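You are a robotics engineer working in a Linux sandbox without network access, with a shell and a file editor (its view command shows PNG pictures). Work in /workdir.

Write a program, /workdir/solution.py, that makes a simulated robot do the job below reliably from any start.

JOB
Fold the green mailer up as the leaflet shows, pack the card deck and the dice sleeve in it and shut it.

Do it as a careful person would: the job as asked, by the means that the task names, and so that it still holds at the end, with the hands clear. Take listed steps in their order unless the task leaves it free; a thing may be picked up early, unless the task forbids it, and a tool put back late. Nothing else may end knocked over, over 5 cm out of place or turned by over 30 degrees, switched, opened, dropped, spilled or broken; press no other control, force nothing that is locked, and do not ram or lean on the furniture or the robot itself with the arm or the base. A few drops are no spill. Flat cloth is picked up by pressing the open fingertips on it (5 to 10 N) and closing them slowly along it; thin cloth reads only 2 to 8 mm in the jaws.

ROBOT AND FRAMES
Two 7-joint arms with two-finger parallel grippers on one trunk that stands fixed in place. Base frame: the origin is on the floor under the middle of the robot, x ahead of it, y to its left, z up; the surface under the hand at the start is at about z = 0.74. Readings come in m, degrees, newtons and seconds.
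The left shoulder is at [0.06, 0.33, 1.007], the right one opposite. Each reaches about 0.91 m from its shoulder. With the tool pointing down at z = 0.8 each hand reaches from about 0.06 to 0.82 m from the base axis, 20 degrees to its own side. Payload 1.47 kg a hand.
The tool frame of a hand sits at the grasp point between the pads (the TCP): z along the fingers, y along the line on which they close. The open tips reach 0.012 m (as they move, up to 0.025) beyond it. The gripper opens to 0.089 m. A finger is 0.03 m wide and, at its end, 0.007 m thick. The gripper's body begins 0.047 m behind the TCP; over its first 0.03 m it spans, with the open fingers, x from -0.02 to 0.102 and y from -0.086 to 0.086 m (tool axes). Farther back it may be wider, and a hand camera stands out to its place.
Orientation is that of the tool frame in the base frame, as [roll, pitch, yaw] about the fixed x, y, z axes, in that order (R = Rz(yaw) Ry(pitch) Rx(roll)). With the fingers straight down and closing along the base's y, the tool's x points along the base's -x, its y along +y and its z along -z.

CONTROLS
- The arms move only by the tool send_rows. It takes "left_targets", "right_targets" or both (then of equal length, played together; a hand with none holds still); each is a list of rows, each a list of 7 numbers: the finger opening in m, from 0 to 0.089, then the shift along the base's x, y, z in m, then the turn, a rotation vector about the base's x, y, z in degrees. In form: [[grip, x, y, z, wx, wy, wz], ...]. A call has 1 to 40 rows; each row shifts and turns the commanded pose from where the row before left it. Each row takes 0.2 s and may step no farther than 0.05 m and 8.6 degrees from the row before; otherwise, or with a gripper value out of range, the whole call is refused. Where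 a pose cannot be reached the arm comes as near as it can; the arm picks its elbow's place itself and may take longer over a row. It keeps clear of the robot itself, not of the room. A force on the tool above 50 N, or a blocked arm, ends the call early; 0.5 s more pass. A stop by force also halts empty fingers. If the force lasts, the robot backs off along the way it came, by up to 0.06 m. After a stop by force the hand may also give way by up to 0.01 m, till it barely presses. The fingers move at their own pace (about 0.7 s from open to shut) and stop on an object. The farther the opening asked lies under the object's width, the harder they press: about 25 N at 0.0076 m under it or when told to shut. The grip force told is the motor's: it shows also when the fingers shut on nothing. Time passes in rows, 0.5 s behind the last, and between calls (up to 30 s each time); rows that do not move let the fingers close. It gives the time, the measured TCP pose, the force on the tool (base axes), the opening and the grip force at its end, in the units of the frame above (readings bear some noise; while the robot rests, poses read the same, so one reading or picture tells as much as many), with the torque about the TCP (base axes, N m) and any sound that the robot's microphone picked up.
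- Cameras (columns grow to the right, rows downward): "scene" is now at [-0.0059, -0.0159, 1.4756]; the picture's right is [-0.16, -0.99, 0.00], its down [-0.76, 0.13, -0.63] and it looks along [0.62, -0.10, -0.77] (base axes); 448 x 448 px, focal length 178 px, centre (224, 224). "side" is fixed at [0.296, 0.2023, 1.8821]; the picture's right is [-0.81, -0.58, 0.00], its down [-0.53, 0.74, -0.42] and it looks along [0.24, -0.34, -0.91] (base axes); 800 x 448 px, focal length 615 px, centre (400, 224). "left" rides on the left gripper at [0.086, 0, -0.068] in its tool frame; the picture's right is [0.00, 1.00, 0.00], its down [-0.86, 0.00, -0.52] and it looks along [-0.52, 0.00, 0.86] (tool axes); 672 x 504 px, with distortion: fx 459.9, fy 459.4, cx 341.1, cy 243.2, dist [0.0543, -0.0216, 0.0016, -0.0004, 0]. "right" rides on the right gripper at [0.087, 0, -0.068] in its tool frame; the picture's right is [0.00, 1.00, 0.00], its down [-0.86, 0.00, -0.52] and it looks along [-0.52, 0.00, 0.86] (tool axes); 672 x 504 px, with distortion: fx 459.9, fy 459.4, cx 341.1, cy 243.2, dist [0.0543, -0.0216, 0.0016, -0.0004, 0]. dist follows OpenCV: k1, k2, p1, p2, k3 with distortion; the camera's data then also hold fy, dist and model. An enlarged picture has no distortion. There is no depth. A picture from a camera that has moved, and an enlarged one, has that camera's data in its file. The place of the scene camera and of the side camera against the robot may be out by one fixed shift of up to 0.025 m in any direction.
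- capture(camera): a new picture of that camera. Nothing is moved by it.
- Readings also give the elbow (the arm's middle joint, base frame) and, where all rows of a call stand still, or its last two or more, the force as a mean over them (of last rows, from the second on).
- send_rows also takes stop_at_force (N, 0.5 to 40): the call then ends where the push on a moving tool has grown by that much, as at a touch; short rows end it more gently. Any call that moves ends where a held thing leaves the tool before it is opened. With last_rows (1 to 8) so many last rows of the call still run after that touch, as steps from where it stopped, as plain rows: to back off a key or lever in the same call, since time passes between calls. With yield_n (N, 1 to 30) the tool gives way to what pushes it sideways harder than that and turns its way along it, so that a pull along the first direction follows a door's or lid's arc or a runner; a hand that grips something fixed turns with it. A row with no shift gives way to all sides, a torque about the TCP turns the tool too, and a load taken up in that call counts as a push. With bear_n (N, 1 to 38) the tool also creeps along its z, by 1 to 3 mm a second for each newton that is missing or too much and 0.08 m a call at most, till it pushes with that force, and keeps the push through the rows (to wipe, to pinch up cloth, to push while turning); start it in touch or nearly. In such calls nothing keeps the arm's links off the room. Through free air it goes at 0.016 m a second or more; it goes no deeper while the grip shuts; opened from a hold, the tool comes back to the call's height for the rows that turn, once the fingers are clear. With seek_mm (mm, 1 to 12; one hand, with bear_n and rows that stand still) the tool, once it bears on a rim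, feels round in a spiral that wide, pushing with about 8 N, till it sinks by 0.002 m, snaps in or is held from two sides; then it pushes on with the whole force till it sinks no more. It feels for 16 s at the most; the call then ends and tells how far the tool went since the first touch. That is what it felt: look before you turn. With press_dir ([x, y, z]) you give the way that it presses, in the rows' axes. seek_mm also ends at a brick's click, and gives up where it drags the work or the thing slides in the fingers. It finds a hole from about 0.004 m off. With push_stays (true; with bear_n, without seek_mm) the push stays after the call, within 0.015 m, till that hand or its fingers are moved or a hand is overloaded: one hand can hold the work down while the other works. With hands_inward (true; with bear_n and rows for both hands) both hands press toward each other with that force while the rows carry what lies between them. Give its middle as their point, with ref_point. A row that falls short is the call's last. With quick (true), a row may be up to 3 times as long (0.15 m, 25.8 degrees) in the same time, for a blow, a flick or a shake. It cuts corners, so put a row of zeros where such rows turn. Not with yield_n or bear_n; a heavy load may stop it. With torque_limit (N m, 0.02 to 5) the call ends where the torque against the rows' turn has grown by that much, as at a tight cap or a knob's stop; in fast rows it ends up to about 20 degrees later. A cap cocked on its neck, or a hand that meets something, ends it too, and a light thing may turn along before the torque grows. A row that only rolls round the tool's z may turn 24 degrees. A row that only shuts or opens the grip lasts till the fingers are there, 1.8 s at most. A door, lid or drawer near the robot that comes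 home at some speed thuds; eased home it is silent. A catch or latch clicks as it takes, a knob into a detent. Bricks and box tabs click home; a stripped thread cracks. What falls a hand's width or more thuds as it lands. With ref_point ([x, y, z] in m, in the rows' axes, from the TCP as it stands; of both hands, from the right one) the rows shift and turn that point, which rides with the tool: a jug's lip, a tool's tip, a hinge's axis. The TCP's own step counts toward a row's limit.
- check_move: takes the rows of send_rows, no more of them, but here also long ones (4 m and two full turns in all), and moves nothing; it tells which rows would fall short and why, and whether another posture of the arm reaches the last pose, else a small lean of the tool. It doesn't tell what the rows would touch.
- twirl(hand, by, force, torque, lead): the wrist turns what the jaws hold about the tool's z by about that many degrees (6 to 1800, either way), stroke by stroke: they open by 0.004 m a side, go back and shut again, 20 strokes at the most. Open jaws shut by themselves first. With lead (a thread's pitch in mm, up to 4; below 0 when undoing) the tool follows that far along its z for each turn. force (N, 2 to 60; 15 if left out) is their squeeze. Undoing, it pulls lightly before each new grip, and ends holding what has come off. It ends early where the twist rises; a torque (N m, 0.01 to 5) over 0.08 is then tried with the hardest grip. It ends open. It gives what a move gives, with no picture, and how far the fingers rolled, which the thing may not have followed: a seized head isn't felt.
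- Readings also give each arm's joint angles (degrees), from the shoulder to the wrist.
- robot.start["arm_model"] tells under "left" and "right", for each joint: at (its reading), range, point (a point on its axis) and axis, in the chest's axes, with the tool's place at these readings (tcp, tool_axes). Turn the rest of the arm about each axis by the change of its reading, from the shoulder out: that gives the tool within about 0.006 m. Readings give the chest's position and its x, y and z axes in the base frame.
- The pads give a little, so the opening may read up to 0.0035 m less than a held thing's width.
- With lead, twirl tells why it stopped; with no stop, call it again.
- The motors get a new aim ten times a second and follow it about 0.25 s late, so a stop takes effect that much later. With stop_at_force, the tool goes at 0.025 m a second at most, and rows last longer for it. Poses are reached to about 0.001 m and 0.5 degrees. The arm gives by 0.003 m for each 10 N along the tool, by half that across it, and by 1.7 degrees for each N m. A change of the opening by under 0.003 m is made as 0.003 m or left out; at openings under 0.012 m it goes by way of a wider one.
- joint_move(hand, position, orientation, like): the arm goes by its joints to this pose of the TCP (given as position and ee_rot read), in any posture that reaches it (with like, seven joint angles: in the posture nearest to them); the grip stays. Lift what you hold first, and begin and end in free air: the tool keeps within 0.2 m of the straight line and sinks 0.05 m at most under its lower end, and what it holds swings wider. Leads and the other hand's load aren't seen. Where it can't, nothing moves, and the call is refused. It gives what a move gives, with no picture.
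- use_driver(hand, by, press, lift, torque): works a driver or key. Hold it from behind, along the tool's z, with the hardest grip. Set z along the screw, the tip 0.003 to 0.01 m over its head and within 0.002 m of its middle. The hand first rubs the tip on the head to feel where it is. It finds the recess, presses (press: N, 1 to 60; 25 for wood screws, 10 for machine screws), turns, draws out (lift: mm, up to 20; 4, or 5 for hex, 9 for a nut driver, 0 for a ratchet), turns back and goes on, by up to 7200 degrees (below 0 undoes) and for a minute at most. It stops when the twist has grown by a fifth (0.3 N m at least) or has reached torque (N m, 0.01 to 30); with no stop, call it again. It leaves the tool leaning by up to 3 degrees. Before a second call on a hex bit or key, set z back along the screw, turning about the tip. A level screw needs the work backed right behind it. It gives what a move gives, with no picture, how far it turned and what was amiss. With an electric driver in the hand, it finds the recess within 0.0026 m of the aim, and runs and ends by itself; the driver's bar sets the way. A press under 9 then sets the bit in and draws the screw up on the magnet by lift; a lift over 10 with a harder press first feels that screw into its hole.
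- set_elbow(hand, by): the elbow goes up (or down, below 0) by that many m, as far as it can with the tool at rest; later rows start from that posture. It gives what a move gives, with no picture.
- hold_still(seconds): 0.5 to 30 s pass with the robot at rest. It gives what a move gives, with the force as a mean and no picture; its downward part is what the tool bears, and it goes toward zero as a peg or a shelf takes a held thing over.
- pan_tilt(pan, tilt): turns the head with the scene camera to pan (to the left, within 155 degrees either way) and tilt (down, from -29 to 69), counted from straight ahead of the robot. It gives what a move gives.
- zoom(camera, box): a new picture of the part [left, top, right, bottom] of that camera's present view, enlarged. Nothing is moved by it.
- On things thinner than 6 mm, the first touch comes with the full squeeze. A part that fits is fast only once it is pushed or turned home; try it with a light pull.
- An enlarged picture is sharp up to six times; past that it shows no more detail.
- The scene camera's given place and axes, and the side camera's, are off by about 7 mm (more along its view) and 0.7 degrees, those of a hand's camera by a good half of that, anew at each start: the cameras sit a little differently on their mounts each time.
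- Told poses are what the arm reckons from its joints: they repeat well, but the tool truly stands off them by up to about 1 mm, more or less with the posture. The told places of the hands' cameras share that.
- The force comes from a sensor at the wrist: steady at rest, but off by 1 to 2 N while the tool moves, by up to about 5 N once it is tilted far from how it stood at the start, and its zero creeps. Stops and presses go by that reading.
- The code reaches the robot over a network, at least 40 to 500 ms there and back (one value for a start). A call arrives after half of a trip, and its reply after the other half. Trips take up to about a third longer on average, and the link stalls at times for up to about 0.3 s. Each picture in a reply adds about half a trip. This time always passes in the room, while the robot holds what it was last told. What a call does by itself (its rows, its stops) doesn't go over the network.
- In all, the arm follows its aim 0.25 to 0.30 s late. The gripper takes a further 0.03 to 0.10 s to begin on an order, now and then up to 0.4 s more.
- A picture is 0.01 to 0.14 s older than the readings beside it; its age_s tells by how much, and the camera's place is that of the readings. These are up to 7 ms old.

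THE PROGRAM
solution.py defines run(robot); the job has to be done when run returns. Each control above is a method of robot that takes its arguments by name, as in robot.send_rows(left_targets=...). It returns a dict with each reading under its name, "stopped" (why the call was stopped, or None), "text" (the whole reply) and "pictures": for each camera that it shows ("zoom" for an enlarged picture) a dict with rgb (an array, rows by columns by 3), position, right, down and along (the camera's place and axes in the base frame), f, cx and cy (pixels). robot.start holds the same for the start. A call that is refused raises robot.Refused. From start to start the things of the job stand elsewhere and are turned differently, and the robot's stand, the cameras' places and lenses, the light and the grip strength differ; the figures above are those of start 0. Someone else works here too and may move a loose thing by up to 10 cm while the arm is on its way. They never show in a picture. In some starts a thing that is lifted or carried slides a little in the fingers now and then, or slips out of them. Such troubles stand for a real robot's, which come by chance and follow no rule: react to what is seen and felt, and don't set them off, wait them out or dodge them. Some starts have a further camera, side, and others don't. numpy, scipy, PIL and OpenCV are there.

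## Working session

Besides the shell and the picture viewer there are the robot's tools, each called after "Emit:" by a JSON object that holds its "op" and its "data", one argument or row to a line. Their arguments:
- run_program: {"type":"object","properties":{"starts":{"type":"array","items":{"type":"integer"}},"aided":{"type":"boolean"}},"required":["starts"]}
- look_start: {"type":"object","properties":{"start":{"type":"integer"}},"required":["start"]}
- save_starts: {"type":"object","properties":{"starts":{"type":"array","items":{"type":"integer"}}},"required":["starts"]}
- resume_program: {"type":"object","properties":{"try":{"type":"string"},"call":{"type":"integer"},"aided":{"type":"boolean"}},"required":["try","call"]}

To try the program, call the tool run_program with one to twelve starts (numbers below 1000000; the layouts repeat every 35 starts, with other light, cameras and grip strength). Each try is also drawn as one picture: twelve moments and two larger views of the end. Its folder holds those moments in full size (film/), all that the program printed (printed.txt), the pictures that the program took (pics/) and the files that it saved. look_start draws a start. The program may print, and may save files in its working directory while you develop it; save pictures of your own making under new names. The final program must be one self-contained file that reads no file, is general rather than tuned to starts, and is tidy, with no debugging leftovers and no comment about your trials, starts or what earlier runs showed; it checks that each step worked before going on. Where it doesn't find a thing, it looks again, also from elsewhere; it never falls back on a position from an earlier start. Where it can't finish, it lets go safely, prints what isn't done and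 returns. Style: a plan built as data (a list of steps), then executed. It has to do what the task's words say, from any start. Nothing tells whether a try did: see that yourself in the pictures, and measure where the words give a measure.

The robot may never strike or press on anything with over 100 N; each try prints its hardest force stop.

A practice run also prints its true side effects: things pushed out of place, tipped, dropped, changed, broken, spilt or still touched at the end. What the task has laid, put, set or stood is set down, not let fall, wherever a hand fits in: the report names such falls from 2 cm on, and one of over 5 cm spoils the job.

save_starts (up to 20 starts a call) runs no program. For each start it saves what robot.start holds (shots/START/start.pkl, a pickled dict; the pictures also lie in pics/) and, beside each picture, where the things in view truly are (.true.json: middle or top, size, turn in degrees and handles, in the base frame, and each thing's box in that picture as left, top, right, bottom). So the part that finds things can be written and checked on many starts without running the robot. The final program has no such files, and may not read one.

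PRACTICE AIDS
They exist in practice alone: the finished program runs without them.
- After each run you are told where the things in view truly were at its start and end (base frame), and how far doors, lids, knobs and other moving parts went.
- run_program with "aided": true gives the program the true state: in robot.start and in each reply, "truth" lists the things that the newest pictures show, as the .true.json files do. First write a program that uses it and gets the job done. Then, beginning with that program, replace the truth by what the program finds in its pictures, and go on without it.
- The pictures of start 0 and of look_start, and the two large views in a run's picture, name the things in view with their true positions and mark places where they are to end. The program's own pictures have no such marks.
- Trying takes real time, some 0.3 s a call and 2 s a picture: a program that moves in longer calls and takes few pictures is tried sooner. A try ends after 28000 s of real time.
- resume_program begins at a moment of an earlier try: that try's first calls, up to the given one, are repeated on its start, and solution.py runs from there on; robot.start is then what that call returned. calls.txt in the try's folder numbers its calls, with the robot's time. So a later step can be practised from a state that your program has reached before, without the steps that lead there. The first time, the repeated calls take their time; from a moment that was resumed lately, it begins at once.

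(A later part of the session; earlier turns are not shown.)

```bash
cd /workdir && cat src/c_eyes.py src/d_job.py
```

```text
# ---------------------------------------------------------------- the eyes

class View:
    """A picture without distortion, its camera, and what colour each of its pixels has."""

    def __init__(self, camera, picture, mounts):
        self.camera, self.mounts = camera, mounts
        self.told = pose_of(np.column_stack([picture[axis] for axis in ("right", "down", "along")]),
                            1000 * np.array(picture["position"]))
        self.lens = np.array([(picture["f"], 0, picture["cx"] - 0.5),
                              (0, picture.get("fy", picture["f"]), picture["cy"] - 0.5), (0, 0, 1)])
        rgb = picture["rgb"].astype(np.float32)
        if picture.get("dist") is not None:
            rgb = cv2.undistort(rgb, self.lens, np.array(picture["dist"], float))
        rgb = cv2.GaussianBlur(rgb, (0, 0), 0.7)
        r, g, b = np.log(rgb + 4).transpose(2, 0, 1)
        warm, yellow = r - g, g - b
        masks = {"green": (warm < -0.12) & (yellow > 0.08),
                 "wood": (warm > 0.1) & (warm < 0.6) & (yellow > 0.26),
                 "purple": (yellow < -0.1) & (abs(warm) < 0.3),
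                 "red": (warm > 0.55) & (yellow < 0.26)}
        masks["pale"] = ~np.any(list(masks.values()), 0) & (g > np.median(g) - 0.2)
        self.maps = {name: mask.astype(np.float32) for name, mask in masks.items()}
        self.maps.update(greenness=rgb[..., 1] - rgb[..., 0], blueness=rgb[..., 2].copy(), shade=g.copy(), warmth=warm)

    def pose(self):
        return self.told @ self.mounts.get(self.camera, np.eye(4))

    def project(self, points):
        pose = self.pose()
        rays = (points - pose[:3, 3]) @ (pose[:3, :3] @ self.lens.T)
        return rays[..., :2] / np.maximum(rays[..., 2:], 1)

    def sample(self, name, pixels):
        """The values of a map, or of a named one, at a table of pixels; 0 outside the picture."""
        image = self.maps[name] if isinstance(name, str) else name
        return cv2.remap(image, pixels.astype(np.float32), None, cv2.INTER_LINEAR)

    def profiles(self, name, pixels, normals, reach):
        """A map's values across edges, a row for each, in steps of half a pixel."""
        return self.sample(name, pixels[:, None] + normals[:, None] * np.arange(-reach, reach + 0.1, 0.5)[:, None])


def rims(thing, view, faces=None):
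    """Points on the edges of a thing's faces: their pixels and outward directions in the view."""
    pixels, normals = [], []
    for face in faces or thing.faces:
        frame = thing.frame(face)
        lift = np.sign((view.pose()[:3, 3] - frame[:3, 3]) @ frame[:3, 2]) * thing.thickness / 2
        here, ahead, outside = view.project(apply(frame, thing.rims[face] + (0, 0, lift)))
        across = unit((ahead - here) @ [(0, 1), (-1, 0)] + 1e-9)
        pixels.append(here)
        normals.append(across * np.sign(np.sum(across * (outside - here), 1, keepdims=True)))
    return np.vstack(pixels), np.vstack(normals)


def match_outline(thing, view, reach):
    """Looks for a thing's outline up to `reach` pixels from where it should be.

    Gives the rim points that were found, their normals, their places along these, and
    how many points could have been found.
    """
    pixels, normals = rims(thing, view)
    cover = np.zeros_like(view.maps["wood"])
    for face, corners in thing.faces.items():
        cv2.fillPoly(cover, [np.int32(view.project(apply(thing.frame(face), corners)).round())], 1.0)
    inward = view.profiles(np.ones_like(cover), pixels, normals, 4).min(1) > 0.9
    free = inward & (view.profiles(cover, pixels, normals, 4)[:, -3:].max(1) < 0.1)
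    inside, outside, signal = (sum(view.profiles(name, pixels, normals, reach + 3) for name in names) for names in thing.edge)
    fall = signal[:, 5:-7] - signal[:, 7:-5]
    fall = fall * (inside[:, :-12] > 0.5) * (outside[:, 12:] > 0.5)
    nearest = fall * np.exp(-np.linspace(-1, 1, fall.shape[1]) ** 2 / 2)
    peak, rows = nearest.argmax(1), np.arange(len(fall))
    found = free & (fall[rows, peak] > 3) & (peak > 0) & (peak < fall.shape[1] - 1)
    near = np.clip(peak[:, None] + np.arange(-3, 4), 0, fall.shape[1] - 1)
    weight = np.maximum(fall[rows[:, None], near] - fall[rows, peak, None] / 2, 1e-6)
    offset = (weight * near).sum(1) / weight.sum(1) / 2 - reach
    clear = free & (np.maximum(inside, outside)[:, [0, -1]].min(1) > 0.5)
    return found, normals[found], (np.sum(pixels * normals, 1) + offset)[found], np.sum(clear | found)


def agreement(thing, view):
    """The share of a thing's outline that shows where it should."""
    found, _, _, clear = match_outline(thing, view, 4)
    return (found.sum() + 1) / (clear + 1)


def fit(thing, views, creases=(), learn=False):
    """Lays a thing's model on its outline in the views, by moving it over the table and bending
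    the given creases, and tells how well it then fits. Mounts that are not known yet give way too."""
    pose, angles, mounts = thing.pose, dict(thing.angle), views[0].mounts
    cameras = sorted({view.camera for view in views} - set(mounts))
    spread = np.array([30, 30, 15] + [4] * len(creases) + [4, 4, 4, 0.4, 0.4, 0.4] * len(cameras))

    def misfit(scaled):
        values = scaled * spread
        thing.pose = pose @ shift(*values[:2], 0) @ turn((0, 0, 1), values[2])
        thing.angle.update({crease: angles[crease] + bend for crease, bend in zip(creases, values[3:])})
        for camera, mount in zip(cameras, values[3 + len(creases):].reshape(-1, 6)):
            mounts[camera] = pose_of(Rotation.from_rotvec(mount[3:], degrees=True).as_matrix(), mount[:3])
        return np.concatenate([np.sum(rims(thing, view)[0][found] * normals, 1) - places
                               for view, (found, normals, places, _) in zip(views, matches)] + [scaled])

    scaled = np.zeros(len(spread))
    for reach in (20, 12, 7, 4, 4):
        matches = [match_outline(thing, view, reach) for view in views]
        scaled = least_squares(misfit, scaled, loss="cauchy", f_scale=reach / 5, max_nfev=6).x
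        misses = misfit(scaled)[:-len(scaled)]
    for camera in () if learn else cameras:
        del mounts[camera]
    return np.sum(abs(misses) < 2.5) / max(sum(match[3] for match in matches), 25)


def search(thing, views, xs, ys, yaws):
    """The likeliest of the given places for a thing by the colours in the views, each with its score."""
    height = thing.pose[2, 3] - TABLE
    flat = np.linalg.inv(thing.pose)
    inner = np.vstack([apply(flat @ thing.frame(face), lerp(corners.mean(0), corners, share))
                       for face, corners in thing.faces.items() for share in thing.shares])
    places = np.array([(x, y, 0) for x in xs for y in ys])[:, None]
    scores = np.zeros((len(yaws), len(places)))
    for view in views:
        for points, colours in ((inner, thing.within), (thing.surround, {"wood": 1, "green": 1})):
            suits = cv2.blur(sum(weight * view.maps[name] for name, weight in colours.items()), (3, 3))
            for row, yaw in zip(scores, yaws if len(points) else ()):
                row += view.sample(suits, view.project(places + apply(on_table(0, 0, yaw, height), points))).mean(1)
    best = scores.max(1)
    peaks = np.flatnonzero((best >= np.roll(best, 1)) & (best >= np.roll(best, -1)))
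    return [(on_table(*places[scores[k].argmax(), 0, :2], yaws[k], height), best[k] / len(views))
            for k in sorted(peaks, key=lambda k: -best[k])[:6]]


def gauge(mailer, views, crease):
    """Sets a crease to the angle at which the edges of its panels show best in the views."""
    panels = [panel for panel in PANELS if crease in (panel, PANELS[panel][0])]

    def contrast(angle):
        mailer.angle[crease] = angle
        total = 0
        for view in views:
            pixels, normals = rims(mailer, view, panels)
            steps = [np.ptp(view.profiles(name, pixels, normals, 1.5), axis=1) for name in ("shade", "warmth")]
            total += np.minimum(sum(steps), 0.6).mean() - view.profiles("wood", pixels, normals, 4)[:, 0].mean()
        return total

    most = {"front": 94, "back": 94, "lid": 60, ("outer", LEFT): 90, ("outer", RIGHT): 90}.get(crease, 126)
    mailer.angle[crease] = max(range(-12, most + 1, 2), key=contrast)


def gauge_lid(mailer, views):
    """Sets a lid that is nearly shut to the angle at which two views show its print in the same place."""
    grid = np.array([[(u, v, -CARD / 2) for u in range(-75, 76, 2)] for v in range(122, 214, 2)])

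    def likeness(angle):
        points = apply(Mailer(mailer.pose, {**mailer.angle, "lid": angle}).frame("lid"), grid)
        return np.corrcoef([view.sample("shade", view.project(points)).ravel() for view in views])[0, 1]

    angle = max(range(50, 98), key=likeness)
    if likeness(angle) > 0.7:
        mailer.angle["lid"] = angle
    else:
        gauge(mailer, views, "lid")


def locate_mailer(mailer, views, area, creases=()):
    """Finds the mailer where it is thought to be, or else within the area; gauges the given creases."""
    pose, angles = mailer.pose, mailer.angle

    def fits_from(guess):
        mailer.pose, mailer.angle = guess, dict(angles)
        if creases:
            fit(mailer, views)
        for crease in creases:
            if crease == "lid" and len(views) > 1:
                gauge_lid(mailer, views)
            else:
                gauge(mailer, views, crease)
        loose = [crease for crease in ("front", "back") if mailer.angle[crease] > 20]
        if "back" in loose and mailer.angle["lid"] < 50:
            loose.append("lid")
        if fit(mailer, views, loose) > 0.72:
            return True
        mailer.pose, mailer.angle = pose, angles
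        return False

    yaws = yaw_of(pose) + (np.arange(-80, 81, 5) if angles["back"] > 20 else np.arange(-180, 180, 6))
    return fits_from(pose) or any(fits_from(guess) for guess, _ in search(mailer, views, *area, yaws))


def locate_item(item, views, area, close=True):
    """Finds an item within the area by its colours and, from close by, exactly by its outline."""
    pose, score = search(item, views, *area, np.arange(0, 180, 6))[0]
    if score < (1.4 if close else 1):
        return False
    item.pose = pose
    if close:
        fit(item, views)
    return True


def around(pose, radius, step):
    """An area to search: the x and the y of its places."""
    return [centre + np.arange(-radius, radius + 1, step) for centre in pose[:2, 3]]


def table_edge(views):
    """How far ahead the table's front edge lies; None if it does not show."""
    xs = np.arange(180, 520.0)
    grid = np.array([[(x, y, TABLE) for x in xs] for y in range(-500, 500, 5)])
    votes = np.zeros(len(xs))
    for view in views:
        pixels = view.project(grid)
        wood = view.sample("wood", pixels)
        floor = view.sample(1 - view.maps["wood"] - view.maps["green"], pixels)
        beyond, before = (cv2.blur(part, (24, 1), anchor=(anchor, 0)) for part, anchor in ((wood, 0), (floor, 23)))
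        votes += np.sum((beyond * before) ** 4, 0)
    return xs[votes.argmax()] if votes.max() > 8 else None


class Eyes:
    """Takes views, corrected by what is known of how the cameras sit on their mounts."""

    def __init__(self, robot):
        self.robot, self.mounts = robot, {}

    def view(self, camera):
        return View(camera, self.robot.capture(camera=camera)["pictures"][camera], self.mounts)

# ---------------------------------------------------------------- the job

HOME = on_table(510, 0, -90)


class Job:
    """The robot, what it knows of the things, and what its hands hold."""

    def __init__(self, robot):
        self.arms, self.eyes = Arms(robot), Eyes(robot)
        self.mailer = Mailer(HOME)
        self.deck = Item("card deck", "purple", "purple", 91, 59, 19)
        self.dice = Item("dice sleeve", "red", "pale", 104, 26, 22)
        self.edge = None
        self.holds, self.locked = {}, set()
        self.sight, self.sighted = [], None

    def pinch(self, side, what, least=1.0, most=4.0, opening=0):
        """Shuts the jaws and tells by their width whether they hold what they should."""
        width = self.arms.jaws(side, opening)
        require(least < width < most, f"the {NAME[side]} hand shut to {width:.1f} mm and missed its hold")
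        self.holds[side] = what

    def let_go(self, *sides):
        for side in sides or list(self.holds):
            self.arms.jaws(side, 28)
            del self.holds[side]
            self.arms.back_off(side, 70)

    def glide(self, angles=None, pose=None, **how):
        """Folds and moves the mailer by the hands that hold it, each riding on its panel."""
        mailer, arms, angles = self.mailer, self.arms, angles or {}
        seats = {s: np.linalg.inv(mailer.frame(panel)) @ arms.aim[s] for s, panel in self.holds.items()}
        start, before = mailer.pose, dict(mailer.angle)
        distance, twist = apart(start, start if pose is None else pose)
        count = math.ceil(max(1, distance / 12, twist / 3, *(abs(a - before[p]) / 6 for p, a in angles.items())))
        frames = []
        for t in np.arange(1, count + 1) / count:
            mailer.pose = start if pose is None else between(start, pose, t)
            mailer.angle.update({panel: lerp(before[panel], angle, t) for panel, angle in angles.items()})
            frames.append({s: (mailer.frame(panel) @ seats[s], None) for s, panel in self.holds.items()})
        arms.play(frames, **how)
        require(all(arms.opening(s) > 1 for s in self.holds), "the card slipped out of the fingers")

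    def lookout(self, side, away=160):
        """The pose from which a hand's camera sees the whole mailer from its side."""
        x, y = self.mailer.pose[:2, 3]
        return self.arms.aloft(side, tool((x, y - side * away, TABLE), DOWN, (0, -side, 0)))

    def stand_by(self, side):
        goal = self.lookout(side, 330)
        if apart(self.arms.aim[side], goal)[1] < 1:
            self.arms.go(side, goal, step=45)
        else:
            self.arms.swing(side, goal)

    def free_hands(self):
        return sorted((s for s in SIDES if s not in self.holds), key=lambda s: self.arms.aim[s][2, 3])

    def view_from(self, side, pose):
        if max(apart(self.arms.aim[side], pose)) > 25:
            self.arms.swing(side, pose)
        if self.arms.grip[side] < 80:
            self.arms.jaws(side, 89)
        return self.eyes.view(NAME[side])

    def vantages(self):
        """Views of the table from one place after another, each with the area that it is searched in."""
        ahead = np.arange(self.edge, self.edge + 460, 8)
        for side in self.free_hands():
            self.stand_by(side)
        yield [self.eyes.view("scene")], (ahead, np.arange(-600, 601, 7))
        for side in self.free_hands():
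            for y, outward in ((330, 1), (200, -1)):
                pose = tool((self.edge + 200, -side * y, TABLE), DOWN, (0, -side * outward, 0))
                yield [self.view_from(side, self.arms.aloft(side, pose))], (ahead, np.arange(-600, 601, 7))
            self.stand_by(side)

    def look(self, *creases):
        """Finds the mailer with the cameras of the free hands, and gauges the given creases."""
        mailer, vantages = self.mailer, self.vantages()
        if self.sighted is self.arms.reply and not creases:
            return self.sight
        for _ in range(4):
            expected = mailer.pose
            self.sight = [self.view_from(side, self.lookout(side)) for side in self.free_hands()]
            if locate_mailer(mailer, self.sight, around(expected, 130, 10), creases):
                if apart(expected, mailer.pose)[0] < 50:
                    self.sighted = self.arms.reply
                    return self.sight
            elif not any(locate_mailer(mailer, views, area, creases) for views, area in vantages):
                break
        raise Trouble("the mailer is not to be found")

    def confirm(self, side):
        """Makes sure with a hand's camera that the mailer is still where it was seen."""
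        require(agreement(self.mailer, self.eyes.view(NAME[side])) > 0.7, "the mailer has moved")

    def stand_clear(self):
        """Puts down or lets go what the hands hold, and takes them up and away."""
        arms = self.arms
        for side in sorted(SIDES, key=lambda s: s in self.holds):
            held = self.holds.pop(side, None)
            if isinstance(held, Item) and arms.opening(side) > held.width - 8:
                arms.go(side, shift(0, 0, 20) @ arms.aim[side], *held.way_back)
                arms.go(side, shift(0, 0, -42) @ arms.aim[side], step=5, touch=7)
            if arms.aim[side][2, 3] < arms.HIGH - 20:
                arms.relieve(side)
                if held or arms.opening(side) > arms.grip[side] + 1:
                    arms.jaws(side, min(89, arms.opening(side) + 20))
                arms.back_off(side, 70)
        for side in self.free_hands():
            self.stand_by(side)
        self.sighted = None


def survey(job):
    """Finds the table's edge and the blank: roughly with the head's camera, then with the hands'."""
    job.eyes.robot.pan_tilt(pan=0, tilt=55)
    for side in sorted(SIDES, key=lambda s: -s * job.arms.aim[s][1, 3]):
        job.stand_by(side)
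    scene = [job.eyes.view("scene")]
    job.edge = table_edge(scene) or table_edge([job.eyes.view(NAME[side]) for side in SIDES])
    require(job.edge, "the table's edge is not to be found")
    locate_mailer(job.mailer, scene, (job.edge + np.arange(50, 400, 15), np.arange(-400, 401, 15)))
    job.edge = table_edge(job.look()) or job.edge


def calibrate(job):
    """Learns how the hand cameras sit on their mounts, from views all round the flat blank."""
    job.look()
    views, (x, y) = [], job.mailer.pose[:2, 3]
    for side in SIDES:
        job.stand_by(-side)
        for ahead, aside, azimuth in ((150, 60, 25), (20, 170, 90), (-60, 40, -140)):
            pose = tool((x + ahead, y - side * aside, TABLE), DOWN, facing(side, azimuth))
            views.append(job.view_from(side, job.arms.aloft(side, pose)))
    fit(job.mailer, views, learn=True)
    if min(agreement(job.mailer, view) for view in views) < 0.7:
        job.eyes.mounts.clear()
        raise Trouble("the views of the blank do not agree")
    job.edge = table_edge(views) or job.edge
```

```bash
cd /workdir && sed -n 1,290p src/e_steps.py
```

```text
# ---------------------------------------------------------------- holds on the mailer

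def front_grip(mailer, side, height=34, opening=0, inside=0, camera=OUTWARD):
    """The jaws across the front wall, from over its free edge."""
    return mailer.frame("front") @ tool((48, -53.5 - height, inside), (-0.25, 1, 0), camera, opening, side=side)


def side_grip(pose, side, height):
    """The jaws across a side wall, leaning away from the lid."""
    return pose @ tool((88.3, 2, height), (0, 0.14, -1), (0, -1, 0), side=side)


def hold_front(job, side, height=34, then=()):
    """Pinches the standing front wall and sets it upright; `then` are places to which it is to go."""
    arms, mailer = job.arms, job.mailer
    job.look()
    grips = [front_grip(Mailer(pose, mailer.angle), side, height) for pose in (mailer.pose, *then)]
    arms.swing(side, front_grip(mailer, side, 120), *grips)
    job.confirm(-side)
    arms.jaws(side, 32)
    arms.go(side, grips[0], step=15, hold=1)
    job.pinch(side, "front")
    job.glide({"front": max(86, mailer.angle["front"])})


def hold_side(job, side):
    """Pinches a side wall that is locked, or else both its ears, pressed down to square the other walls."""
    arms, pose = job.arms, job.mailer.pose
    arms.swing(side, side_grip(pose, side, 130), side_grip(pose, side, 12))
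    job.confirm(-side)
    arms.go(side, side_grip(pose, side, 90), opening=32)
    if side in job.locked:
        arms.go(side, side_grip(pose, side, 35), step=15, hold=1)
        job.pinch(side, "floor", 4.5, 9.5)
        return
    arms.go(side, side_grip(pose, side, 22), step=15, hold=1)
    job.pinch(side, "floor")
    for height in (10, 4, 0, -3, -6, -9):
        arms.go(side, side_grip(pose, side, height), step=2, hold=2)
        if arms.pose(side)[2, 3] < side_grip(pose, side, 10)[2, 3] or arms.push(side) > 30:
            break
    arms.relieve(side, 4)
    job.mailer.angle.update({"front": 91, "back": 91, ("front ear", side): 90, ("back ear", side): 90})


def carry(job, side, goal):
    """Carries the held mailer just clear of the table, sets it down by feel and lets go."""
    arms, lifted = job.arms, shift(0, 0, 6)
    job.glide(pose=lifted @ job.mailer.pose)
    job.glide(pose=lifted @ goal)
    arms.go(side, shift(0, 0, -24) @ arms.aim[side], step=2, touch=4)
    arms.relieve(side)
    job.mailer.pose = goal
    job.let_go()


def put_at(job, goal, side=LEFT):
    """Brings the mailer to a place by its front wall, unless it stands there."""
    for _ in range(4):
        job.look()
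        distance, angle = apart(job.mailer.pose, goal)
        if distance < 25 and angle < 8:
            return
        hold_front(job, side, 40, [goal])
        carry(job, side, goal)
    raise Trouble("the mailer does not stay where it is put")


def bench(job):
    """Where the blank lies clear of the table's edge and of the leaflet."""
    return on_table(np.clip(480, job.edge + 100, job.edge + 160), 0, -90)


# ---------------------------------------------------------------- front wall, back wall and ears

def drag_to_edge(job):
    """Slides the blank with two finger tips until its front wall hangs over the table's edge."""
    arms, mailer = job.arms, job.mailer

    def tips(pose, height):
        return {s: (tool(apply(pose, (s * 120, 10, height)), (0, s * 0.12, -1), (cosd(35), -s * sind(35), 0)), 0) for s in SIDES}

    for _ in range(6):
        job.edge = table_edge(job.look()) or job.edge
        start, goal = mailer.pose, on_table(job.edge + 76, 0, -90)
        u, v, _ = apply(np.linalg.inv(goal), start[:3, 3])
        distance, angle = apart(start, goal)
        if abs(u) < 30 and abs(v) < 10 and angle < 4:
            return
        count = int(max(distance / 10, angle / 4)) + 2
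        way = [tips(between(start, goal, 1.1 * k / count), -6) for k in range(count + 1)]
        for s in SIDES:
            arms.swing(s, tips(start, 140)[s][0], way[0][s][0], way[-1][s][0])
        arms.play([tips(start, 10)], hold=2)
        arms.play(way[:1], step=4)
        arms.play(way[1:] + [tips(between(start, goal, 1.1), 30)])
    raise Trouble("the blank does not slide to the table's edge")


def fold_front(job):
    """One hand holds the blank down; the other lifts the overhanging wall, pinches it and creases it."""
    arms, mailer = job.arms, job.mailer
    if mailer.angle["front"] > 45:
        hold_front(job, LEFT)
    else:
        drag_to_edge(job)
        pose = mailer.pose

        def weight(height):
            return pose @ tool((62, 30, height), (-0.25, 0, -1), (1, 0, 0), 89)

        def lifter(v, height):
            return pose @ tool((50, v, height), (-0.25, 0.28, -1), INWARD, 80, across=-40, back=14, side=LEFT)

        arms.swing(RIGHT, weight(120), weight(0))
        job.confirm(LEFT)
        arms.go(RIGHT, weight(25), opening=89)
        arms.go(RIGHT, weight(-2), step=10)
        arms.swing(LEFT, lifter(-135, 150), lifter(-117, 0),
                   *(front_grip(Mailer(pose, {"front": a}), LEFT, camera=INWARD) for a in (72, 146)))
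        arms.go(LEFT, lifter(-128, 30), lifter(-128, 0), lifter(-117, 0), opening=80)
        arc = zip(np.linspace(58, 61, 12), np.linspace(6.5, 78, 12))
        arms.go(LEFT, *(lifter(-53.5 - radius * cosd(a), radius * sind(a)) for radius, a in arc), step=5)
        mailer.angle["front"] = 72
        arms.go(LEFT, front_grip(mailer, LEFT, 40, 40, 15, INWARD), opening=40)
        arms.go(LEFT, front_grip(mailer, LEFT, camera=INWARD), opening=24, step=6, hold=2)
        job.pinch(LEFT, "front")
        arms.back_off(RIGHT, 60)
        arms.go(RIGHT, pose @ tool((260, 60, 220), (-0.4, 0, -1), (1, 0, 0), 89))
    job.glide({"front": 146}, hold=10)
    job.glide({"front": 80})
    carry(job, LEFT, bench(job))


def fold_back(job):
    """Tips the blank to get a finger under the right back ear, and creases the back wall by that ear."""
    arms, mailer, ear = job.arms, job.mailer, ("back ear", RIGHT)
    put_at(job, bench(job))
    hold_front(job, LEFT)
    job.look()
    pose = mailer.pose
    tipped = pose @ turn((0, 1, 0), -10, (-136, 0, 0))
    seat = tool((102, 78, 0), (-cosd(25), -sind(25), 0), (0, 1, 0))
    grip = Mailer(tipped, {ear: 30}).frame(ear) @ seat
    stages = [{"back": 80, ear: 0}, {"back": 110, ear: -15}, {"back": 146, ear: -35}]
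    lowest = apply(grip, [(x, y, finger_reach(60)) for x in (-15.5, 15.5) for y in (-36.5, 36.5)])[:, 2].min()

    def scoop(out, height):
        return shift(*pose[:3, 0] * out + (0, 0, TABLE + 2 + height - lowest)) @ grip

    arms.swing(RIGHT, scoop(60, 130), grip, *(Mailer(pose, stage).frame(ear) @ seat for stage in stages))
    job.glide(pose=tipped)
    arms.go(RIGHT, scoop(45, 0), opening=60)
    arms.go(RIGHT, scoop(-12, 0), step=10)
    mailer.angle[ear] = 30
    arms.go(RIGHT, grip, opening=24, step=8, hold=2)
    job.pinch(RIGHT, ear)
    job.glide({"back": 20, ear: 35}, pose=pose)
    job.let_go(LEFT)
    arms.go(LEFT, shift(0, 230, 30) @ arms.aim[LEFT])
    for stage in stages:
        job.glide(stage, hold=10 if stage is stages[-1] else 0)
    job.glide({"back": 79, ear: 0})


def fold_ears(job, side):
    """A finger tip sweeps each ear of a side round until it lies almost flat on its wall."""
    arms, mailer = job.arms, job.mailer
    put_at(job, bench(job))
    hold_front(job, -side)
    pose = mailer.pose
    for ear, v_sign, along, camera, way in (
        ("back ear", 1, (-0.7, 0.3, -1), (1, -1.2, 0),
         [(175, 70, 90), (160, 88, 26), (126, 84, 22), (128, 53, 21), (117, 31, 21), (101, 20, 22), (82, 18, 22),
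          (67, 24, 22), (57, 33, 22), (62, 14, 24), (62, 8, 100)]),
        ("front ear", -1, (-0.3, 0, -1), (1, 0, 0),
         [(126, 90, 110), (126, 85, 24), (125, 73, 24), (128, 53, 24), (122, 34, 24), (104, 20, 25), (85, 16, 25),
          (67, 23, 25), (57, 33, 25), (62, 14, 24), (62, 8, 100)]),
    ):
        poses = [pose @ tool((u, v_sign * v, z), along, camera, side=side) for u, v, z in way]
        if v_sign > 0:
            arms.swing(side, shift(0, 0, 60) @ poses[0], *poses)
        arms.go(side, *poses[:3], opening=0)
        arms.go(side, *poses[3:9], step=8, hold=8)
        arms.go(side, *poses[9:])
        mailer.angle[ear, side] = 87
    mailer.angle.update({"front": 81, "back": 66})


def raise_back(job):
    """Sweeping its ears leans the back wall out; this sets it up again by the left one."""
    arms, mailer, ear = job.arms, job.mailer, ("back ear", LEFT)
    put_at(job, bench(job))
    hold_front(job, RIGHT)

    def grip(above):
        return mailer.frame(ear) @ tool((117.3, 86.5 + above, 0), (-0.45, -1, 0), (1, 0, 0), side=LEFT)

    arms.swing(LEFT, grip(70), grip(0))
    arms.jaws(LEFT, 24)
    arms.go(LEFT, grip(0), step=15, hold=2)
    job.pinch(LEFT, ear)
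    job.glide({"back": 90}, hold=3)
    mailer.angle.update({"front": 81, "back": 78})


# ---------------------------------------------------------------- side walls

def roll_side(job, side):
    """Sweeps a side flap up and over its ears, squeezes it shut and pushes its tabs into the floor."""
    arms, mailer = job.arms, job.mailer
    if side in job.locked:
        return
    put_at(job, on_table(510, -70 * side, -90 + 22 * side), side)
    hold_side(job, -side)
    job.look()
    pose = mailer.pose

    def mark(u, z, lean, opening=0, across=0):
        along = (-sind(lean), 0.14, -cosd(lean))
        return pose @ tool((u, 0, z), along, (0, -1, 0), opening, opening / 2 + across, side=side), opening

    def sweep(*way, **how):
        arms.trace(side, *(mark(*point) for point in way), **how)

    arms.swing(side, *(mark(*point)[0] for point in ((245, 130, 45), (240, 8, 45), (100, 73, 36), (50, 60, 0), (88, 18, 0))))
    job.glide(pose=pose @ turn((0, 1, 0), -8 * side, (-91 * side, 0, 0)))
    sweep((240, 10, 45), (205, 10, 45), step=15)
    sweep((198, 27, 45), step=8)
    job.glide(pose=pose)
    sweep((180, 50, 45), (155, 66, 42), (125, 74, 38), (100, 73, 36), step=8)
    sweep(*((90.5 - 14 * sind(a), 62.5 + 14 * cosd(a), lean, 0, 7) for a, lean in ((20, 32), (45, 26), (65, 18), (80, 10))), step=3)
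    sweep((78, 64, 10, 0, -7), (77, 56, 10, 0, -7), step=3, hold=2)
    sweep((73, 66, 8, 0, -7), (62, 72, 0), step=4)
    sweep(*((62, 72, 0, opening) for opening in range(13, 64, 5)), hold=2)
    for point in ((60, 65, 10, 62), (55, 61, 9, 53), (50, 58, 8, 47), (52, 42, 4, 42), (61, 31, 2, 32), (70, 25, 0, 22)):
        sweep(point, step=5, hold=2)
        require(arms.push(side) < 13, "the side flap is in the fingers' way")
    sweep((75, 26, 0, 17), (79, 31, 0, 13), (82, 35, 0, 8), step=2, hold=2)
    sweep((88, 37, 0), hold=3)
    mailer.angle.update({(panel, side): 90 for panel in ("outer", "ridge", "inner", "front ear", "back ear")})
    job.pinch(side, "floor", 4.5, 12)
    arms.clicks = 0
    for height in (22, 17, 13, 9, 5):
        if arms.clicks < 2 and arms.push(side) < 36:
            sweep((88, height, 0), step=2, hold=1)
    arms.relieve(side)
    arms.jaws(side, 20)
    del job.holds[side]
    sweep((78, 90, 0, 20))
    for v in (0, 20, -20):
        for height in (90, 68, 62, 59, 56, 53, 50, 68):
            if arms.clicks < 2:
                arms.go(side, shift(*v * pose[:3, 1]) @ mark(88, height, 0)[0], opening=0, step=3 + 12 * (height > 65), hold=1)
    sweep((88, 110, 0, arms.grip[side]))
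    arms.go(side, shift(0, -side * 90, 60) @ arms.aim[side])
    require(arms.clicks, "the tabs did not click into their slots")
    job.locked.add(side)


# ---------------------------------------------------------------- deck and dice

def facing(side, azimuth):
    """A level direction, given by its azimuth for the left hand."""
    return np.array([cosd(azimuth), -side * sind(azimuth), 0])


def hover(job, item):
    """Brings a hand over an item until its camera sees it there; gives the hand, its azimuth and its grip."""
    arms = job.arms
    side = LEFT if item.pose[1, 3] > 0 else RIGHT
    job.stand_by(-side)
    azimuth = -70
    for attempt in range(5):
        azimuth = wrap(-side * yaw_of(item.pose), 180, np.clip(azimuth - 90, -170, -150))
        grip = reachable_grip(job, side, item, azimuth)
        above = shift(0, 0, 110) @ grip
        distance, angle = apart(arms.aim[side], above)
        if attempt and distance < 8 and angle < 6:
            return side, azimuth, grip
        if attempt == 0 or angle > 30:
            arms.swing(side, above, grip)
        arms.go(side, above, opening=min(89, item.width + 40), hold=2)
        item.seen = locate_item(item, [job.eyes.view(NAME[side])], around(item.pose, 120, 5))
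        if not item.seen:
            break
    return None
```

```bash
cd /workdir && sed -n 290,540p src/e_steps.py; cat src/f_run.py; cat dev/last.sh dev/res.sh dev/mk.sh; cat dev/dbg.py
```

```text
def find(job, item):
    """Looks for an item where it was last, then all over the table, and ends with a hand over it."""
    approach = item.seen and hover(job, item)
    for views, area in () if approach else job.vantages():
        approach = locate_item(item, views, area, close=False) and hover(job, item)
        if approach:
            break
    require(approach, f"the {item.name} is not to be found")
    return approach


def take(job, side, item, grip):
    """Takes an item across its width and lifts it; gives the hand's pose on the item."""
    arms = job.arms
    arms.go(side, shift(0, 0, 110) @ grip, shift(0, 0, 30) @ grip)
    arms.go(side, grip, step=5, hold=1, touch=10)
    require(apart(arms.pose(side), grip)[0] < 6, f"the fingers came down on the {item.name}")
    arms.go(side, grip)
    job.pinch(side, item, item.width - 7, item.width + 5, item.width - 10)
    item.way_back = [shift(0, 0, 40) @ grip]
    arms.go(side, *item.way_back, step=15)
    require(arms.opening(side) > item.width - 8, f"the {item.name} slipped out")
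    return np.linalg.inv(item.pose) @ grip


def reachable_grip(job, side, item, azimuth):
    """The most upright grip on an item that the arm reaches."""
    ahead = facing(side, azimuth)
    across = np.cross(DOWN, ahead)
    place = item.pose[:3, 3] + ahead * (12 if item is job.deck else 0)
    out = unit((place - job.arms.kinematics[side].points[0]) * (1, 1, 0))
    for pitch, roll in ((0, 0), (10, 0), (15, 5), (25, 10), (35, 13)):
        along = DOWN + ahead * np.sign(ahead @ out) * sind(pitch) + across * np.sign(across @ out) * sind(roll)
        height = max(6, 2 + 15 * sind(pitch) + (item.width / 2 + 14) * sind(roll))
        grip = tool(place + (0, 0, height), along, ahead, item.width)
        if job.arms.kinematics[side].posture([shift(0, 0, 110) @ grip, grip])[1] > 12:
            return grip
    raise Trouble(f"the {item.name} is out of reach")


def swivel(side, start, azimuth, goal, goal_azimuth):
    """Poses from start to goal that turn the wrist the way that keeps it within its range."""
    twist = -side * (goal_azimuth - azimuth)
    count = 1 + int(abs(twist) / 45)
    untwisted = pose_of(turn((0, 0, 1), -twist)[:3, :3] @ goal[:3, :3], goal[:3, 3])
    poses = [between(start, untwisted, k / count) for k in range(1, count + 1)]
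    return [turn((0, 0, 1), twist * k / count, pose[:3, 3]) @ pose for k, pose in enumerate(poses, 1)]


def bring(job, side, item, *way):
    """Carries the held item along a way, by which it can also be brought back."""
    item.way_back = [*way[::-1], *item.way_back]
    job.arms.go(side, *way, hold=1)
    require(job.arms.opening(side) > item.width - 8, f"the {item.name} slipped out")


def set_down(job, side, item, goal):
    """Lowers the held item until it rests, and lets go."""
    arms = job.arms
    arms.go(side, shift(0, 0, -2) @ goal, step=5, hold=1, touch=7)
    require(arms.pose(side)[2, 3] < goal[2, 3] + 18, f"something is in the way of the {item.name}")
    arms.jaws(side, item.width + 8)
    del job.holds[side]
    arms.go(side, shift(0, 0, 70) @ arms.aim[side], step=15)


def clear_away(job, item):
    """Puts an item aside where the blank will not sweep it along."""
    side, _, grip = find(job, item)
    if abs(item.pose[1, 3]) > 390:
        return
    hold = take(job, side, item, grip)
    place = on_table(max(470, job.edge + 110), -410 * side, yaw_of(item.pose), 0)
    bring(job, side, item, shift(0, 0, 40) @ place @ hold)
    set_down(job, side, item, place @ hold)
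    item.pose = place


def packed(job, item):
    """Whether an item is seen to lie flat in the tray."""
    views, tray, before = job.look(), job.mailer.pose, item.pose
    for level in (CARD, CARD + job.deck.height)[::1 if item is job.deck else -1]:
        item.pose = on_table(0, 0, 0, level)
        if locate_item(item, views, around(tray, 50, 4)):
            corners = apply(np.linalg.inv(tray) @ item.pose, item.faces["top"])
            if (abs(corners[:, :2]) < (88, 56)).all():
                return True
    item.pose = before
    return False


def pack(job, item):
    """Lays the deck on the floor of the tray, or the dice across the deck."""
    put_at(job, HOME)
    if packed(job, item):
        return
    arms, pose = job.arms, job.mailer.pose
    side, azimuth, grip = find(job, item)
    hold = take(job, side, item, grip)
    if item is job.deck:
        goal, goal_azimuth = pose @ tool((0, -9, 6.75), DOWN, (0, -1, 0), item.width), -180
    else:
        goal, goal_azimuth = pose @ tool((0, -14, 26.5), (0, 0.11, -1), (-1, 0, 0), item.width, side=side), -90
    goal = shift(0, 0, hold[2, 3] + finger_reach(item.width) * hold[2, 2] - 6) @ goal
    lift = shift(0, 0, 75 if item is job.deck else 55)
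    forward = shift(*-20 * pose[:3, 1])
    beside = shift(*side * 270 * pose[:3, 0]) @ forward @ lift @ goal
    raised = shift(0, 0, 75) @ grip
    bring(job, side, item, raised, *swivel(side, raised, azimuth, beside, goal_azimuth - side * (yaw_of(pose) + 90)))
    job.confirm(-side)
    bring(job, side, item, forward @ lift @ goal, lift @ goal)
    set_down(job, side, item, goal)
    arms.go(side, shift(0, 0, 40) @ forward @ forward @ arms.aim[side])
    require(packed(job, item), f"the {item.name} does not lie in the tray")


# ---------------------------------------------------------------- the lid

def wing_mark(pose, side, u, v, opening=0, z=98):
    """The hand from the side, the upper corner of its front finger's tip at (u, v, z)."""
    camera = unit((1, 0, -1))
    return pose @ tool((u, v, z) + 15.5 * camera, (-1, 0, -1), camera, opening, opening / 2, side=side), opening


def squeeze_wing(job, side):
    """Sweeps a wing forward and squeezes it flat on the lid, so that it springs back to a right angle."""
    arms, pose = job.arms, job.mailer.pose

    def sweep(*way, **how):
        arms.trace(side, *(wing_mark(pose, side, *point) for point in way), **how)

    arms.swing(side, *(wing_mark(pose, side, *point)[0] for point in ((170, 85, 0, 150), (115, 72), (55, 53))))
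    sweep((150, 80), (115, 76), hold=1)
    sweep((115, 62), (111, 46), (100, 33), (90, 27), step=5)
    sweep((90, 27, 34), hold=3)
    sweep((78, 24, 34), (66, 27, 31), step=5, hold=1)
    sweep((56, 36, 22), (53, 44, 13), (53, 52.5), step=4, hold=10)
    job.pinch(side, "lid", 3.5, 10)
    job.mailer.angle["wing", side] = 172


def release_wing(job, side):
    pose = job.mailer.pose
    job.arms.trace(side, wing_mark(pose, side, 55, 27, 32), step=8)
    job.arms.trace(side, wing_mark(pose, side, 125, 27, 32, 115), step=15)
    del job.holds[side]
    job.mailer.angle["wing", side] = 97


def fold_tuck(job):
    """The left hand sweeps the tuck forward and down while the right one holds the lid."""
    arms, pose = job.arms, job.mailer.pose

    def mark(ahead, above, opening=0):
        return pose @ tool((-15, 53.5 - ahead, 166 + above), (0.1, 0, -1), (-1, 0, 0), opening, -opening / 2), opening

    def sweep(*way, **how):
        arms.trace(LEFT, *(mark(*point) for point in way), **how)

    arms.swing(LEFT, mark(-30, 80)[0], mark(30, -30, 34)[0])
    sweep((-24, 35), hold=1)
    sweep((-8, 35), (10, 31), (24, 19), (30, 8), step=5)
    sweep((30, 8, 37), hold=3)
    sweep((33, -5, 37), (29, -18, 33), step=5, hold=1)
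    sweep((24, -23, 28), step=4, hold=4)
    sweep((30, -20, 34), (30, 45, 34), step=10)
    job.mailer.angle["tuck"] = 70


def fold_flaps(job):
    put_at(job, HOME)
    hold_front(job, LEFT, 46)
    squeeze_wing(job, RIGHT)
    job.let_go(LEFT)
    job.arms.go(LEFT, shift(-40, 80, 40) @ job.arms.aim[LEFT])
    fold_tuck(job)
    squeeze_wing(job, LEFT)
    for side in SIDES:
        release_wing(job, side)


def shut_lid(job):
    """The right hand steadies the tray; the left one, astride the lid's edge, steers the tuck in."""
    arms, mailer = job.arms, job.mailer
    if mailer.angle["lid"] > 66:
        return
    job.look()
    pose = mailer.pose

    def lid(angle):
        return pose @ turn((1, 0, 0), angle, (0, 53.5, 62))

    def weight(height):
        camera = np.array([cosd(18), 0, -sind(18)])
        return pose @ tool((87.5, -10, height) + 15.5 * camera, (-sind(18), 0, -cosd(18)), camera, 50)

    def astride(angle, corner=66):
        lean = lerp(8, 56, angle / 70)
        depth = 28 * cosd(corner - lean)
        opening = 28 * sind(corner - lean) + depth * sind(lean) / cosd(lean) + 2
        at = (-10, 54.5, 166 - depth / cosd(lean))
        return lid(angle) @ tool(at, (0, -sind(lean), -cosd(lean)), (-1, 0, 0), opening, opening / 2), opening

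    def presser(angle):
        at = apply(np.linalg.inv(pose) @ lid(angle), (-10, 54.5, 117))
        return pose @ tool(at, DOWN, (-1, 0, 0), 72, 36)

    arms.swing(RIGHT, weight(120), weight(58))
    job.confirm(LEFT)
    arms.go(RIGHT, weight(70), opening=50, step=15)
    arms.go(RIGHT, weight(58), step=3, hold=1)
    angles = np.linspace(max(mailer.angle["lid"], 0), 70, 21)
    first, opening = astride(angles[0])
    arms.swing(LEFT, first @ shift(0, 0, -50), first, astride(70)[0], presser(90))
    arms.go(LEFT, first @ shift(0, 0, -25), opening=opening + 16)
    arms.go(LEFT, first, step=5)
    arms.jaws(LEFT, opening)
    arms.trace(LEFT, *(astride(a) for a in angles[1:]), hold=2)
    arms.trace(LEFT, (between(arms.aim[LEFT], presser(70), 0.5), 59), (presser(70), 72), hold=1)
    arms.go(LEFT, *(presser(a) for a in (78, 85, 90, 95)), step=3, hold=50)
    mailer.angle.update({"lid": 90, "tuck": 90})
    arms.go(RIGHT, weight(66), step=2)
    arms.back_off(RIGHT, 80)
    arms.go(LEFT, shift(0, 0, 10) @ arms.aim[LEFT], step=2)
    arms.back_off(LEFT, 50)


def press_lid(job):
    """Presses the lid's front edge home if it has sprung back."""
    arms = job.arms
    if job.mailer.angle["lid"] >= 88:
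        return
    job.stand_by(RIGHT)

    def tip(height):
        return job.mailer.pose @ tool((0, -38, height), DOWN, (-1, 0, 0))

    arms.swing(LEFT, tip(120), tip(55))
    arms.go(LEFT, tip(100), opening=0, hold=2)
    arms.go(LEFT, tip(54), step=3, hold=75)
    arms.go(LEFT, tip(68), step=2)
    arms.go(LEFT, tip(120))
    job.mailer.angle.update({"lid": 90, "tuck": 90})



# ---------------------------------------------------------------- the plan

def plan(job):
    """The steps in their order: (what it does, action, its arguments, the angles that creases must then have)."""
    def ears(side):
        return {("front ear", side): (70, 112), ("back ear", side): (70, 112)}

    return [
        ("find the blank", survey, (), {}),
        ("put the card deck aside", clear_away, (job.deck,), {}),
        ("put the dice sleeve aside", clear_away, (job.dice,), {}),
        ("slide the blank to the table's edge", drag_to_edge, (), {}),
        ("calibrate the hand cameras", calibrate, (), {}),
        ("fold up the front wall", fold_front, (), {"front": (60, 110)}),
        ("fold up the back wall", fold_back, (), {"back": (60, 105)}),
        ("fold in the right ears", fold_ears, (RIGHT,), ears(RIGHT)),
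        ("fold in the left ears", fold_ears, (LEFT,), ears(LEFT)),
        ("set the back wall upright", raise_back, (), {"back": (72, 100)}),
        ("roll in the right side wall", roll_side, (RIGHT,), {("outer", RIGHT): (84, 96)}),
        ("roll in the left side wall", roll_side, (LEFT,), {("outer", LEFT): (84, 96)}),
        ("pack the card deck", pack, (job.deck,), {}),
        ("pack the dice sleeve", pack, (job.dice,), {}),
        ("fold the wings and the tuck", fold_flaps, (),
         {"tuck": (55, 110), ("wing", LEFT): (86, 125), ("wing", RIGHT): (86, 125)}),
        ("shut the lid", shut_lid, (), {"lid": (66, 96)}),
        ("press the lid home", press_lid, (), {"lid": (88, 96)}),
    ]


def carry_out(job, action, arguments, angles, again):
    """Does one step and checks it; a step that is done again starts from a new look."""
    if again:
        job.stand_clear()
        if action is not survey:
            job.look(*angles)
    action(job, *arguments)
    job.let_go()
    if angles:
        job.look(*angles)
    for crease, (least, most) in angles.items():
        require(least <= job.mailer.angle[crease] <= most, f"a crease stands at {job.mailer.angle[crease]:.0f} degrees")


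def run(robot):
    job = Job(robot)
    steps, failures = plan(job), 0
    while steps and failures < 4:
        name, *step = steps[0]
        try:
            carry_out(job, *step, again=failures > 0)
            steps, failures = steps[1:], 0
        except (Trouble, robot.Refused) as trouble:
            print(f"Could not {name}: {trouble}")
            failures += 1
    try:
        job.stand_clear()
    except (Trouble, robot.Refused) as trouble:
        print(f"Could not take the hands clear: {trouble}")
    print("Not done: " + "; ".join(step[0] for step in steps) if steps else "The mailer is folded, packed and shut.")
#!/bin/bash
# last.sh [run glob, default last] [keep regex] [tail]: log with call numbers
python3 - "$@" <<'PY'
import sys,glob,re
a=sys.argv[1:]+['','','200'][len(sys.argv)-1:]
for d in (sorted(glob.glob('/workdir/runs/'+a[0]+'*')) if a[0] else sorted(glob.glob('/workdir/runs/*'))[-1:]):
    C=[(int(l.split()[0]),float(l.split()[1])) for l in open(d+'/calls.txt') if l[0].isdigit() and 'capture' not in l and 'zoom' not in l]
    out=[]
    for l in open(d+'/log.txt'):
        m=re.search(r' t=([\d.]+)',l)
        if m and C: l=l.replace(m[0],' #%d'%min(C,key=lambda c:abs(c[1]-float(m[1])))[0],1)
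        if re.search(a[1],l): out.append(re.sub(' +',' ',l).replace('[ ','[').rstrip()[:220])
    print('==',d[14:]); print('\n'.join(out[-int(a[2]):])); p=open(d+'/printed.txt').read()[-300:].strip()
    if p: print(p)
PY
#!/bin/bash
# res.sh RUN STEP [extra]: debug build that resumes at that step; prints the call
cd /workdir; f=$(ls runs/$1*/state$(printf %02d $2)_*.pkl | sort -t_ -k3 -n | head -1)
echo "_RES=($2,_p.loads(_64.b64decode('$(base64 -w0 $f)')))" > /tmp/res.py; dev/mk.sh d /tmp/res.py $3; echo $f
#!/bin/bash
# mk.sh = clean program; mk.sh d [extra files] = with the debug shim
cd /workdir; cat src/?_*.py > solution.py
if [ "$1" = d ]; then shift; cat dev/s17.py dev/dbg.py "$@" >> solution.py; fi

# ======== debug shim ========
import sys as _s, builtins as _b, pickle as _p
_log=open('log.txt','w'); _J=[]; _D=[]; _N=[0]
def print(*a): _b.print(*a,file=_log,flush=True)
_TR={'front wall':'front','back wall':'back','lid':'lid','tuck flap':'tuck'}
for _x in SIDES: _TR.update({NAME[_x]+' '+k:(v,_x) for k,v in{'front ear':'front ear','back ear':'back ear','outer wall':'outer','wall top':'ridge','inner wall':'inner','lid wing':'wing'}.items()})
def _k(p): return p[:2] if isinstance(p,str) else (p[0][0]+('e' if 'ear' in p[0] else '')+'LR'[p[1]>0])
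def _where():
    f=_s._getframe(2); o=[]
    while f and f.f_code.co_name not in('run','attempt','carry_out'):
        n=f.f_code.co_name
        if n not in('go','trace','play','sweep','jaws','_play','back_off'): o.append(f'{n}:{f.f_lineno}')
        f=f.f_back
    return '<'.join(x if i==len(o)-1 or i==0 and len(o)>2 else x.split(':')[0] for i,x in enumerate(o))
_T={}; _A={}
def _take(r):
    for t in r.get('truth',[]):
        o=_T.get(t['name'])
        if o and t['name'] in('card deck','dice sleeve') and not any(getattr(v,'name',0)==t['name'] for v in _J[0].holds.values()) and np.linalg.norm(np.subtract(o['centre'],t['centre']))>.008:
            it=_J[0].deck if t['name'][0]=='c' else _J[0].dice
            if np.linalg.norm(it.pose[:2,3]/1000-t['centre'][:2])>.012 and abs(t['centre'][1])>.1 or t.get('tilt',0)>20: print('  MOVED',t['name'],o['centre'],t['centre'],t['yaw'],t.get('tilt'))
        _T[t['name']]=t
        if 'now' in t: _A[_TR[t['name'][13:]]]=t['now']
def _truth(r):
    o=''
    for t in r.get('truth',[]):
        if t['name']=='green mailer' and _J[0].mailer.pose is not None:
            P=_J[0].mailer.pose; d=np.array(t['centre'])*1000-P[:3,3]; o+=f" dbox={d[0]:.0f},{d[1]:.0f},{d[2]:.0f},{wrap(t['yaw']-yaw_of(P)):.0f}"
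    for s,it in _J[0].holds.items():
        if isinstance(it,Item):
            for t in r.get('truth',[]):
                if t['name']==it.name: o+=' held='+','.join(f'{x:.0f}' for x in apply(np.linalg.inv(_J[0].arms.pose(s)),np.array(t['centre'])*1000))+f" tilt={t.get('tilt')}"
    return o+' '+' '.join(f"{_k(_TR[t['name'][13:]])}={t['now']:.0f}" for t in r.get('truth',[]) if 'now' in t and min(abs(t['now']),abs(t['now']-90))>2.5)
_play0=Arms.play
def _play(self,frames,**k):
    try: _play0(self,frames,**k)
    finally:
        r=self.reply; _take(r); o=f"{_where()} t={r['time_s']:.1f}"
        for s in frames[0]:
            if self.aim[s][2,3]>1000: continue
            e=(self.pose(s)-frames[-1][s][0])[:3,3]; o+=f" |{NAME[s][0]} e={','.join(f'{x:.0f}' for x in e)} F={','.join(f'{x:.0f}' for x in self.reading(s,'force'))} g={self.opening(s):.1f}"
        odd=[str(v)[:160] for k_,v in r.items() if 'reach' in k_ or k_=='stopped' and v]+[l[:60] for l in r['text'].splitlines() if 'heard' in l]
        if '|' in o or odd: print(o.replace('-0,','0,').replace('-0 ','0 ')+_truth(r),*(['!!']+odd if odd else []))
Arms.play=_play
_post0=Kinematics.posture
def _post(self,poses):
    q,m=_post0(self,poses)
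    if m<8 and len(poses)>1: print('  !! margin',round(m),np.round(q).astype(int).tolist(),_where())
    return q,m
Kinematics.posture=_post
_init0=Job.__init__
def _init(self,robot):
    _J.append(self)
    if 'arm_model' not in robot.start: robot.start.update(_S17)
    _init0(self,robot)
Job.__init__=_init
_view0=Eyes.view
def _view(self,camera,*a):
    r=self.robot.capture(camera=camera); _take(r); j=_J[0]
    _D.append(dict(where=_where(),cam=camera,t=j.arms.reply['time_s'],truth=r.get('truth'),known=dict(_A),mounts=dict(self.mounts),things={k:v for k,v in _T.items() if 'now' not in v},pose=j.mailer.pose,angle=dict(j.mailer.angle),holds={s:str(v) for s,v in j.holds.items()},
        pic={k:v for k,v in r['pictures'][camera].items() if k!='rgb'},jpg=cv2.imencode('.png',r['pictures'][camera]['rgb'])[1]))
    if not hasattr(type(self.robot),'fake'): _p.dump(_D[-1],open(f'view{len(_D):03d}.pkl','wb'))
    return View(camera,r['pictures'][camera],self.mounts)
Eyes.view=_view
def _terr(th,name,per=360):
    t=_T.get(name)
    if not t: return np.round([*th.pose[:2,3],yaw_of(th.pose)]).tolist()
    return 'err='+','.join(f'{x:.1f}' for x in (*(th.pose[:2,3]-np.array(t['centre'][:2])*1000),wrap(yaw_of(th.pose)-t['yaw']-90*(name=='card deck'),per)))
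_Q=[0]; _fit0=fit
def fit(*a,**k): _Q[0]=_fit0(*a,**k); return _Q[0]
_look0=Job.look
def _look(self,*c):
    if hasattr(type(self.eyes.robot),'fake'):
        [self.view_from(s,self.lookout(s)) for s in self.free_hands()]; self.eyes.robot.fake(self); return []
    n=len(_D); r=_look0(self,*c); m=self.mailer
    if len(_D)>n: print('  look',_where().split('<')[-1],f'v{len(_D)} q={_Q[0]:.2f}',_terr(m,'green mailer'),' '.join(f'{_k(k)}={m.angle[k]:.0f}/{_A.get(k,0):.0f}' for k in dict.fromkeys(('front','back','lid')+tuple(c)) if abs(m.angle[k])>3 or k in c),f'edge={self.edge}'*int(m.angle['front']<20))
    return r
Job.look=_look
_li0=locate_item; _se0=search; _S=[0]
def search(*a): r=_se0(*a); _S[0]=r[0][1]; return r
def locate_item(item,*a,**k):
    _Q[0]=0; r=_li0(item,*a,**k); print('  item',item.name[:4],_where().split('<')[0],f'v{len(_D)} {r} s={_S[0]:.2f} q={_Q[0]:.2f}',_terr(item,item.name,180) if r else ''); return r
_ag0=agreement
def agreement(*a):
    r=_ag0(*a)
    if r<.85: print('  agree',_where(),f'v{len(_D)} {r:.2f}')
    return r
def _fake(r):
    global survey,calibrate,locate_item,agreement,table_edge,packed,View
    def survey(job):
        job.edge=r.edge; [job.stand_by(s) for s in SIDES]; job.mailer.pose=on_table(*r.box)
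        for it,p in zip((job.deck,job.dice),r.items): it.pose=on_table(*p,0); it.seen=True
    locate_item=agreement=lambda *a,**k:1; table_edge=lambda v:None; View=lambda *a:None; globals()['fit']=lambda *a,**k:1; n=[0]
    def packed(job,item): job.look(); n[0]+=1; return n[0]%2==0
# ---- step dumps / resume
import base64 as _64
_RES=None; _END=99
class _Count:
    def __init__(s,r): s._r=r; s.start=r.start; s.Refused=r.Refused
    def __getattr__(s,n):
        f=getattr(s._r,n)
        def g(**k): _N[0]+=1; return f(**k)
        return g
def _state(job):
    return dict(job={k:v for k,v in job.__dict__.items() if k not in('arms','eyes','mailer','deck','dice','holds','sight','sighted')},holds=dict(job.holds),things={k:dict(pose=getattr(job,k).pose,angle=dict(getattr(job,k).angle),seen=getattr(getattr(job,k),'seen',0)) for k in('mailer','deck','dice')},
        aim=job.arms.aim,grip=job.arms.grip,eyes={k:v for k,v in job.eyes.__dict__.items() if k!='robot'},A=_A,T=_T,call=_N[0],start={k:job.arms.robot.start[k] for k in('arm_model','chest axes','chest position')})
_plan0=plan
def plan(job):
    steps=_plan0(job); first=0
    if _RES:
        first,st=_RES; job.__dict__.update(st['job']); job.holds=st['holds']; job.eyes.__dict__.update(st['eyes']); _A.update(st['A']); _T.update(st['T']); _N[0]=st['call']
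        for k,v in st['things'].items(): getattr(job,k).__dict__.update(v)
        if st['aim']: job.arms.aim=st['aim']
        job.arms.grip=st['grip']
    def wrapped(i,f):
        def attempt(job,*a):
            print(f'STEP {i} {f.__name__} call={_N[0]}')
            if not hasattr(type(job.arms.robot),'fake') and not any(isinstance(v,Item) for v in job.holds.values()): _p.dump(_state(job),open(f'state{i:02d}_{_N[0]}.pkl','wb'))
            return f(job,*a)
        return attempt
    return [(s[0],wrapped(i,s[1]),*s[2:]) for i,s in enumerate(steps)][first:_END]
_run0=run
def run(robot):
    if hasattr(type(robot),'fake'): _fake(robot)
    if _RES: robot.start.update(_RES[1]['start'])
    _run0(robot if hasattr(type(robot),'fake') else _Count(robot))
```

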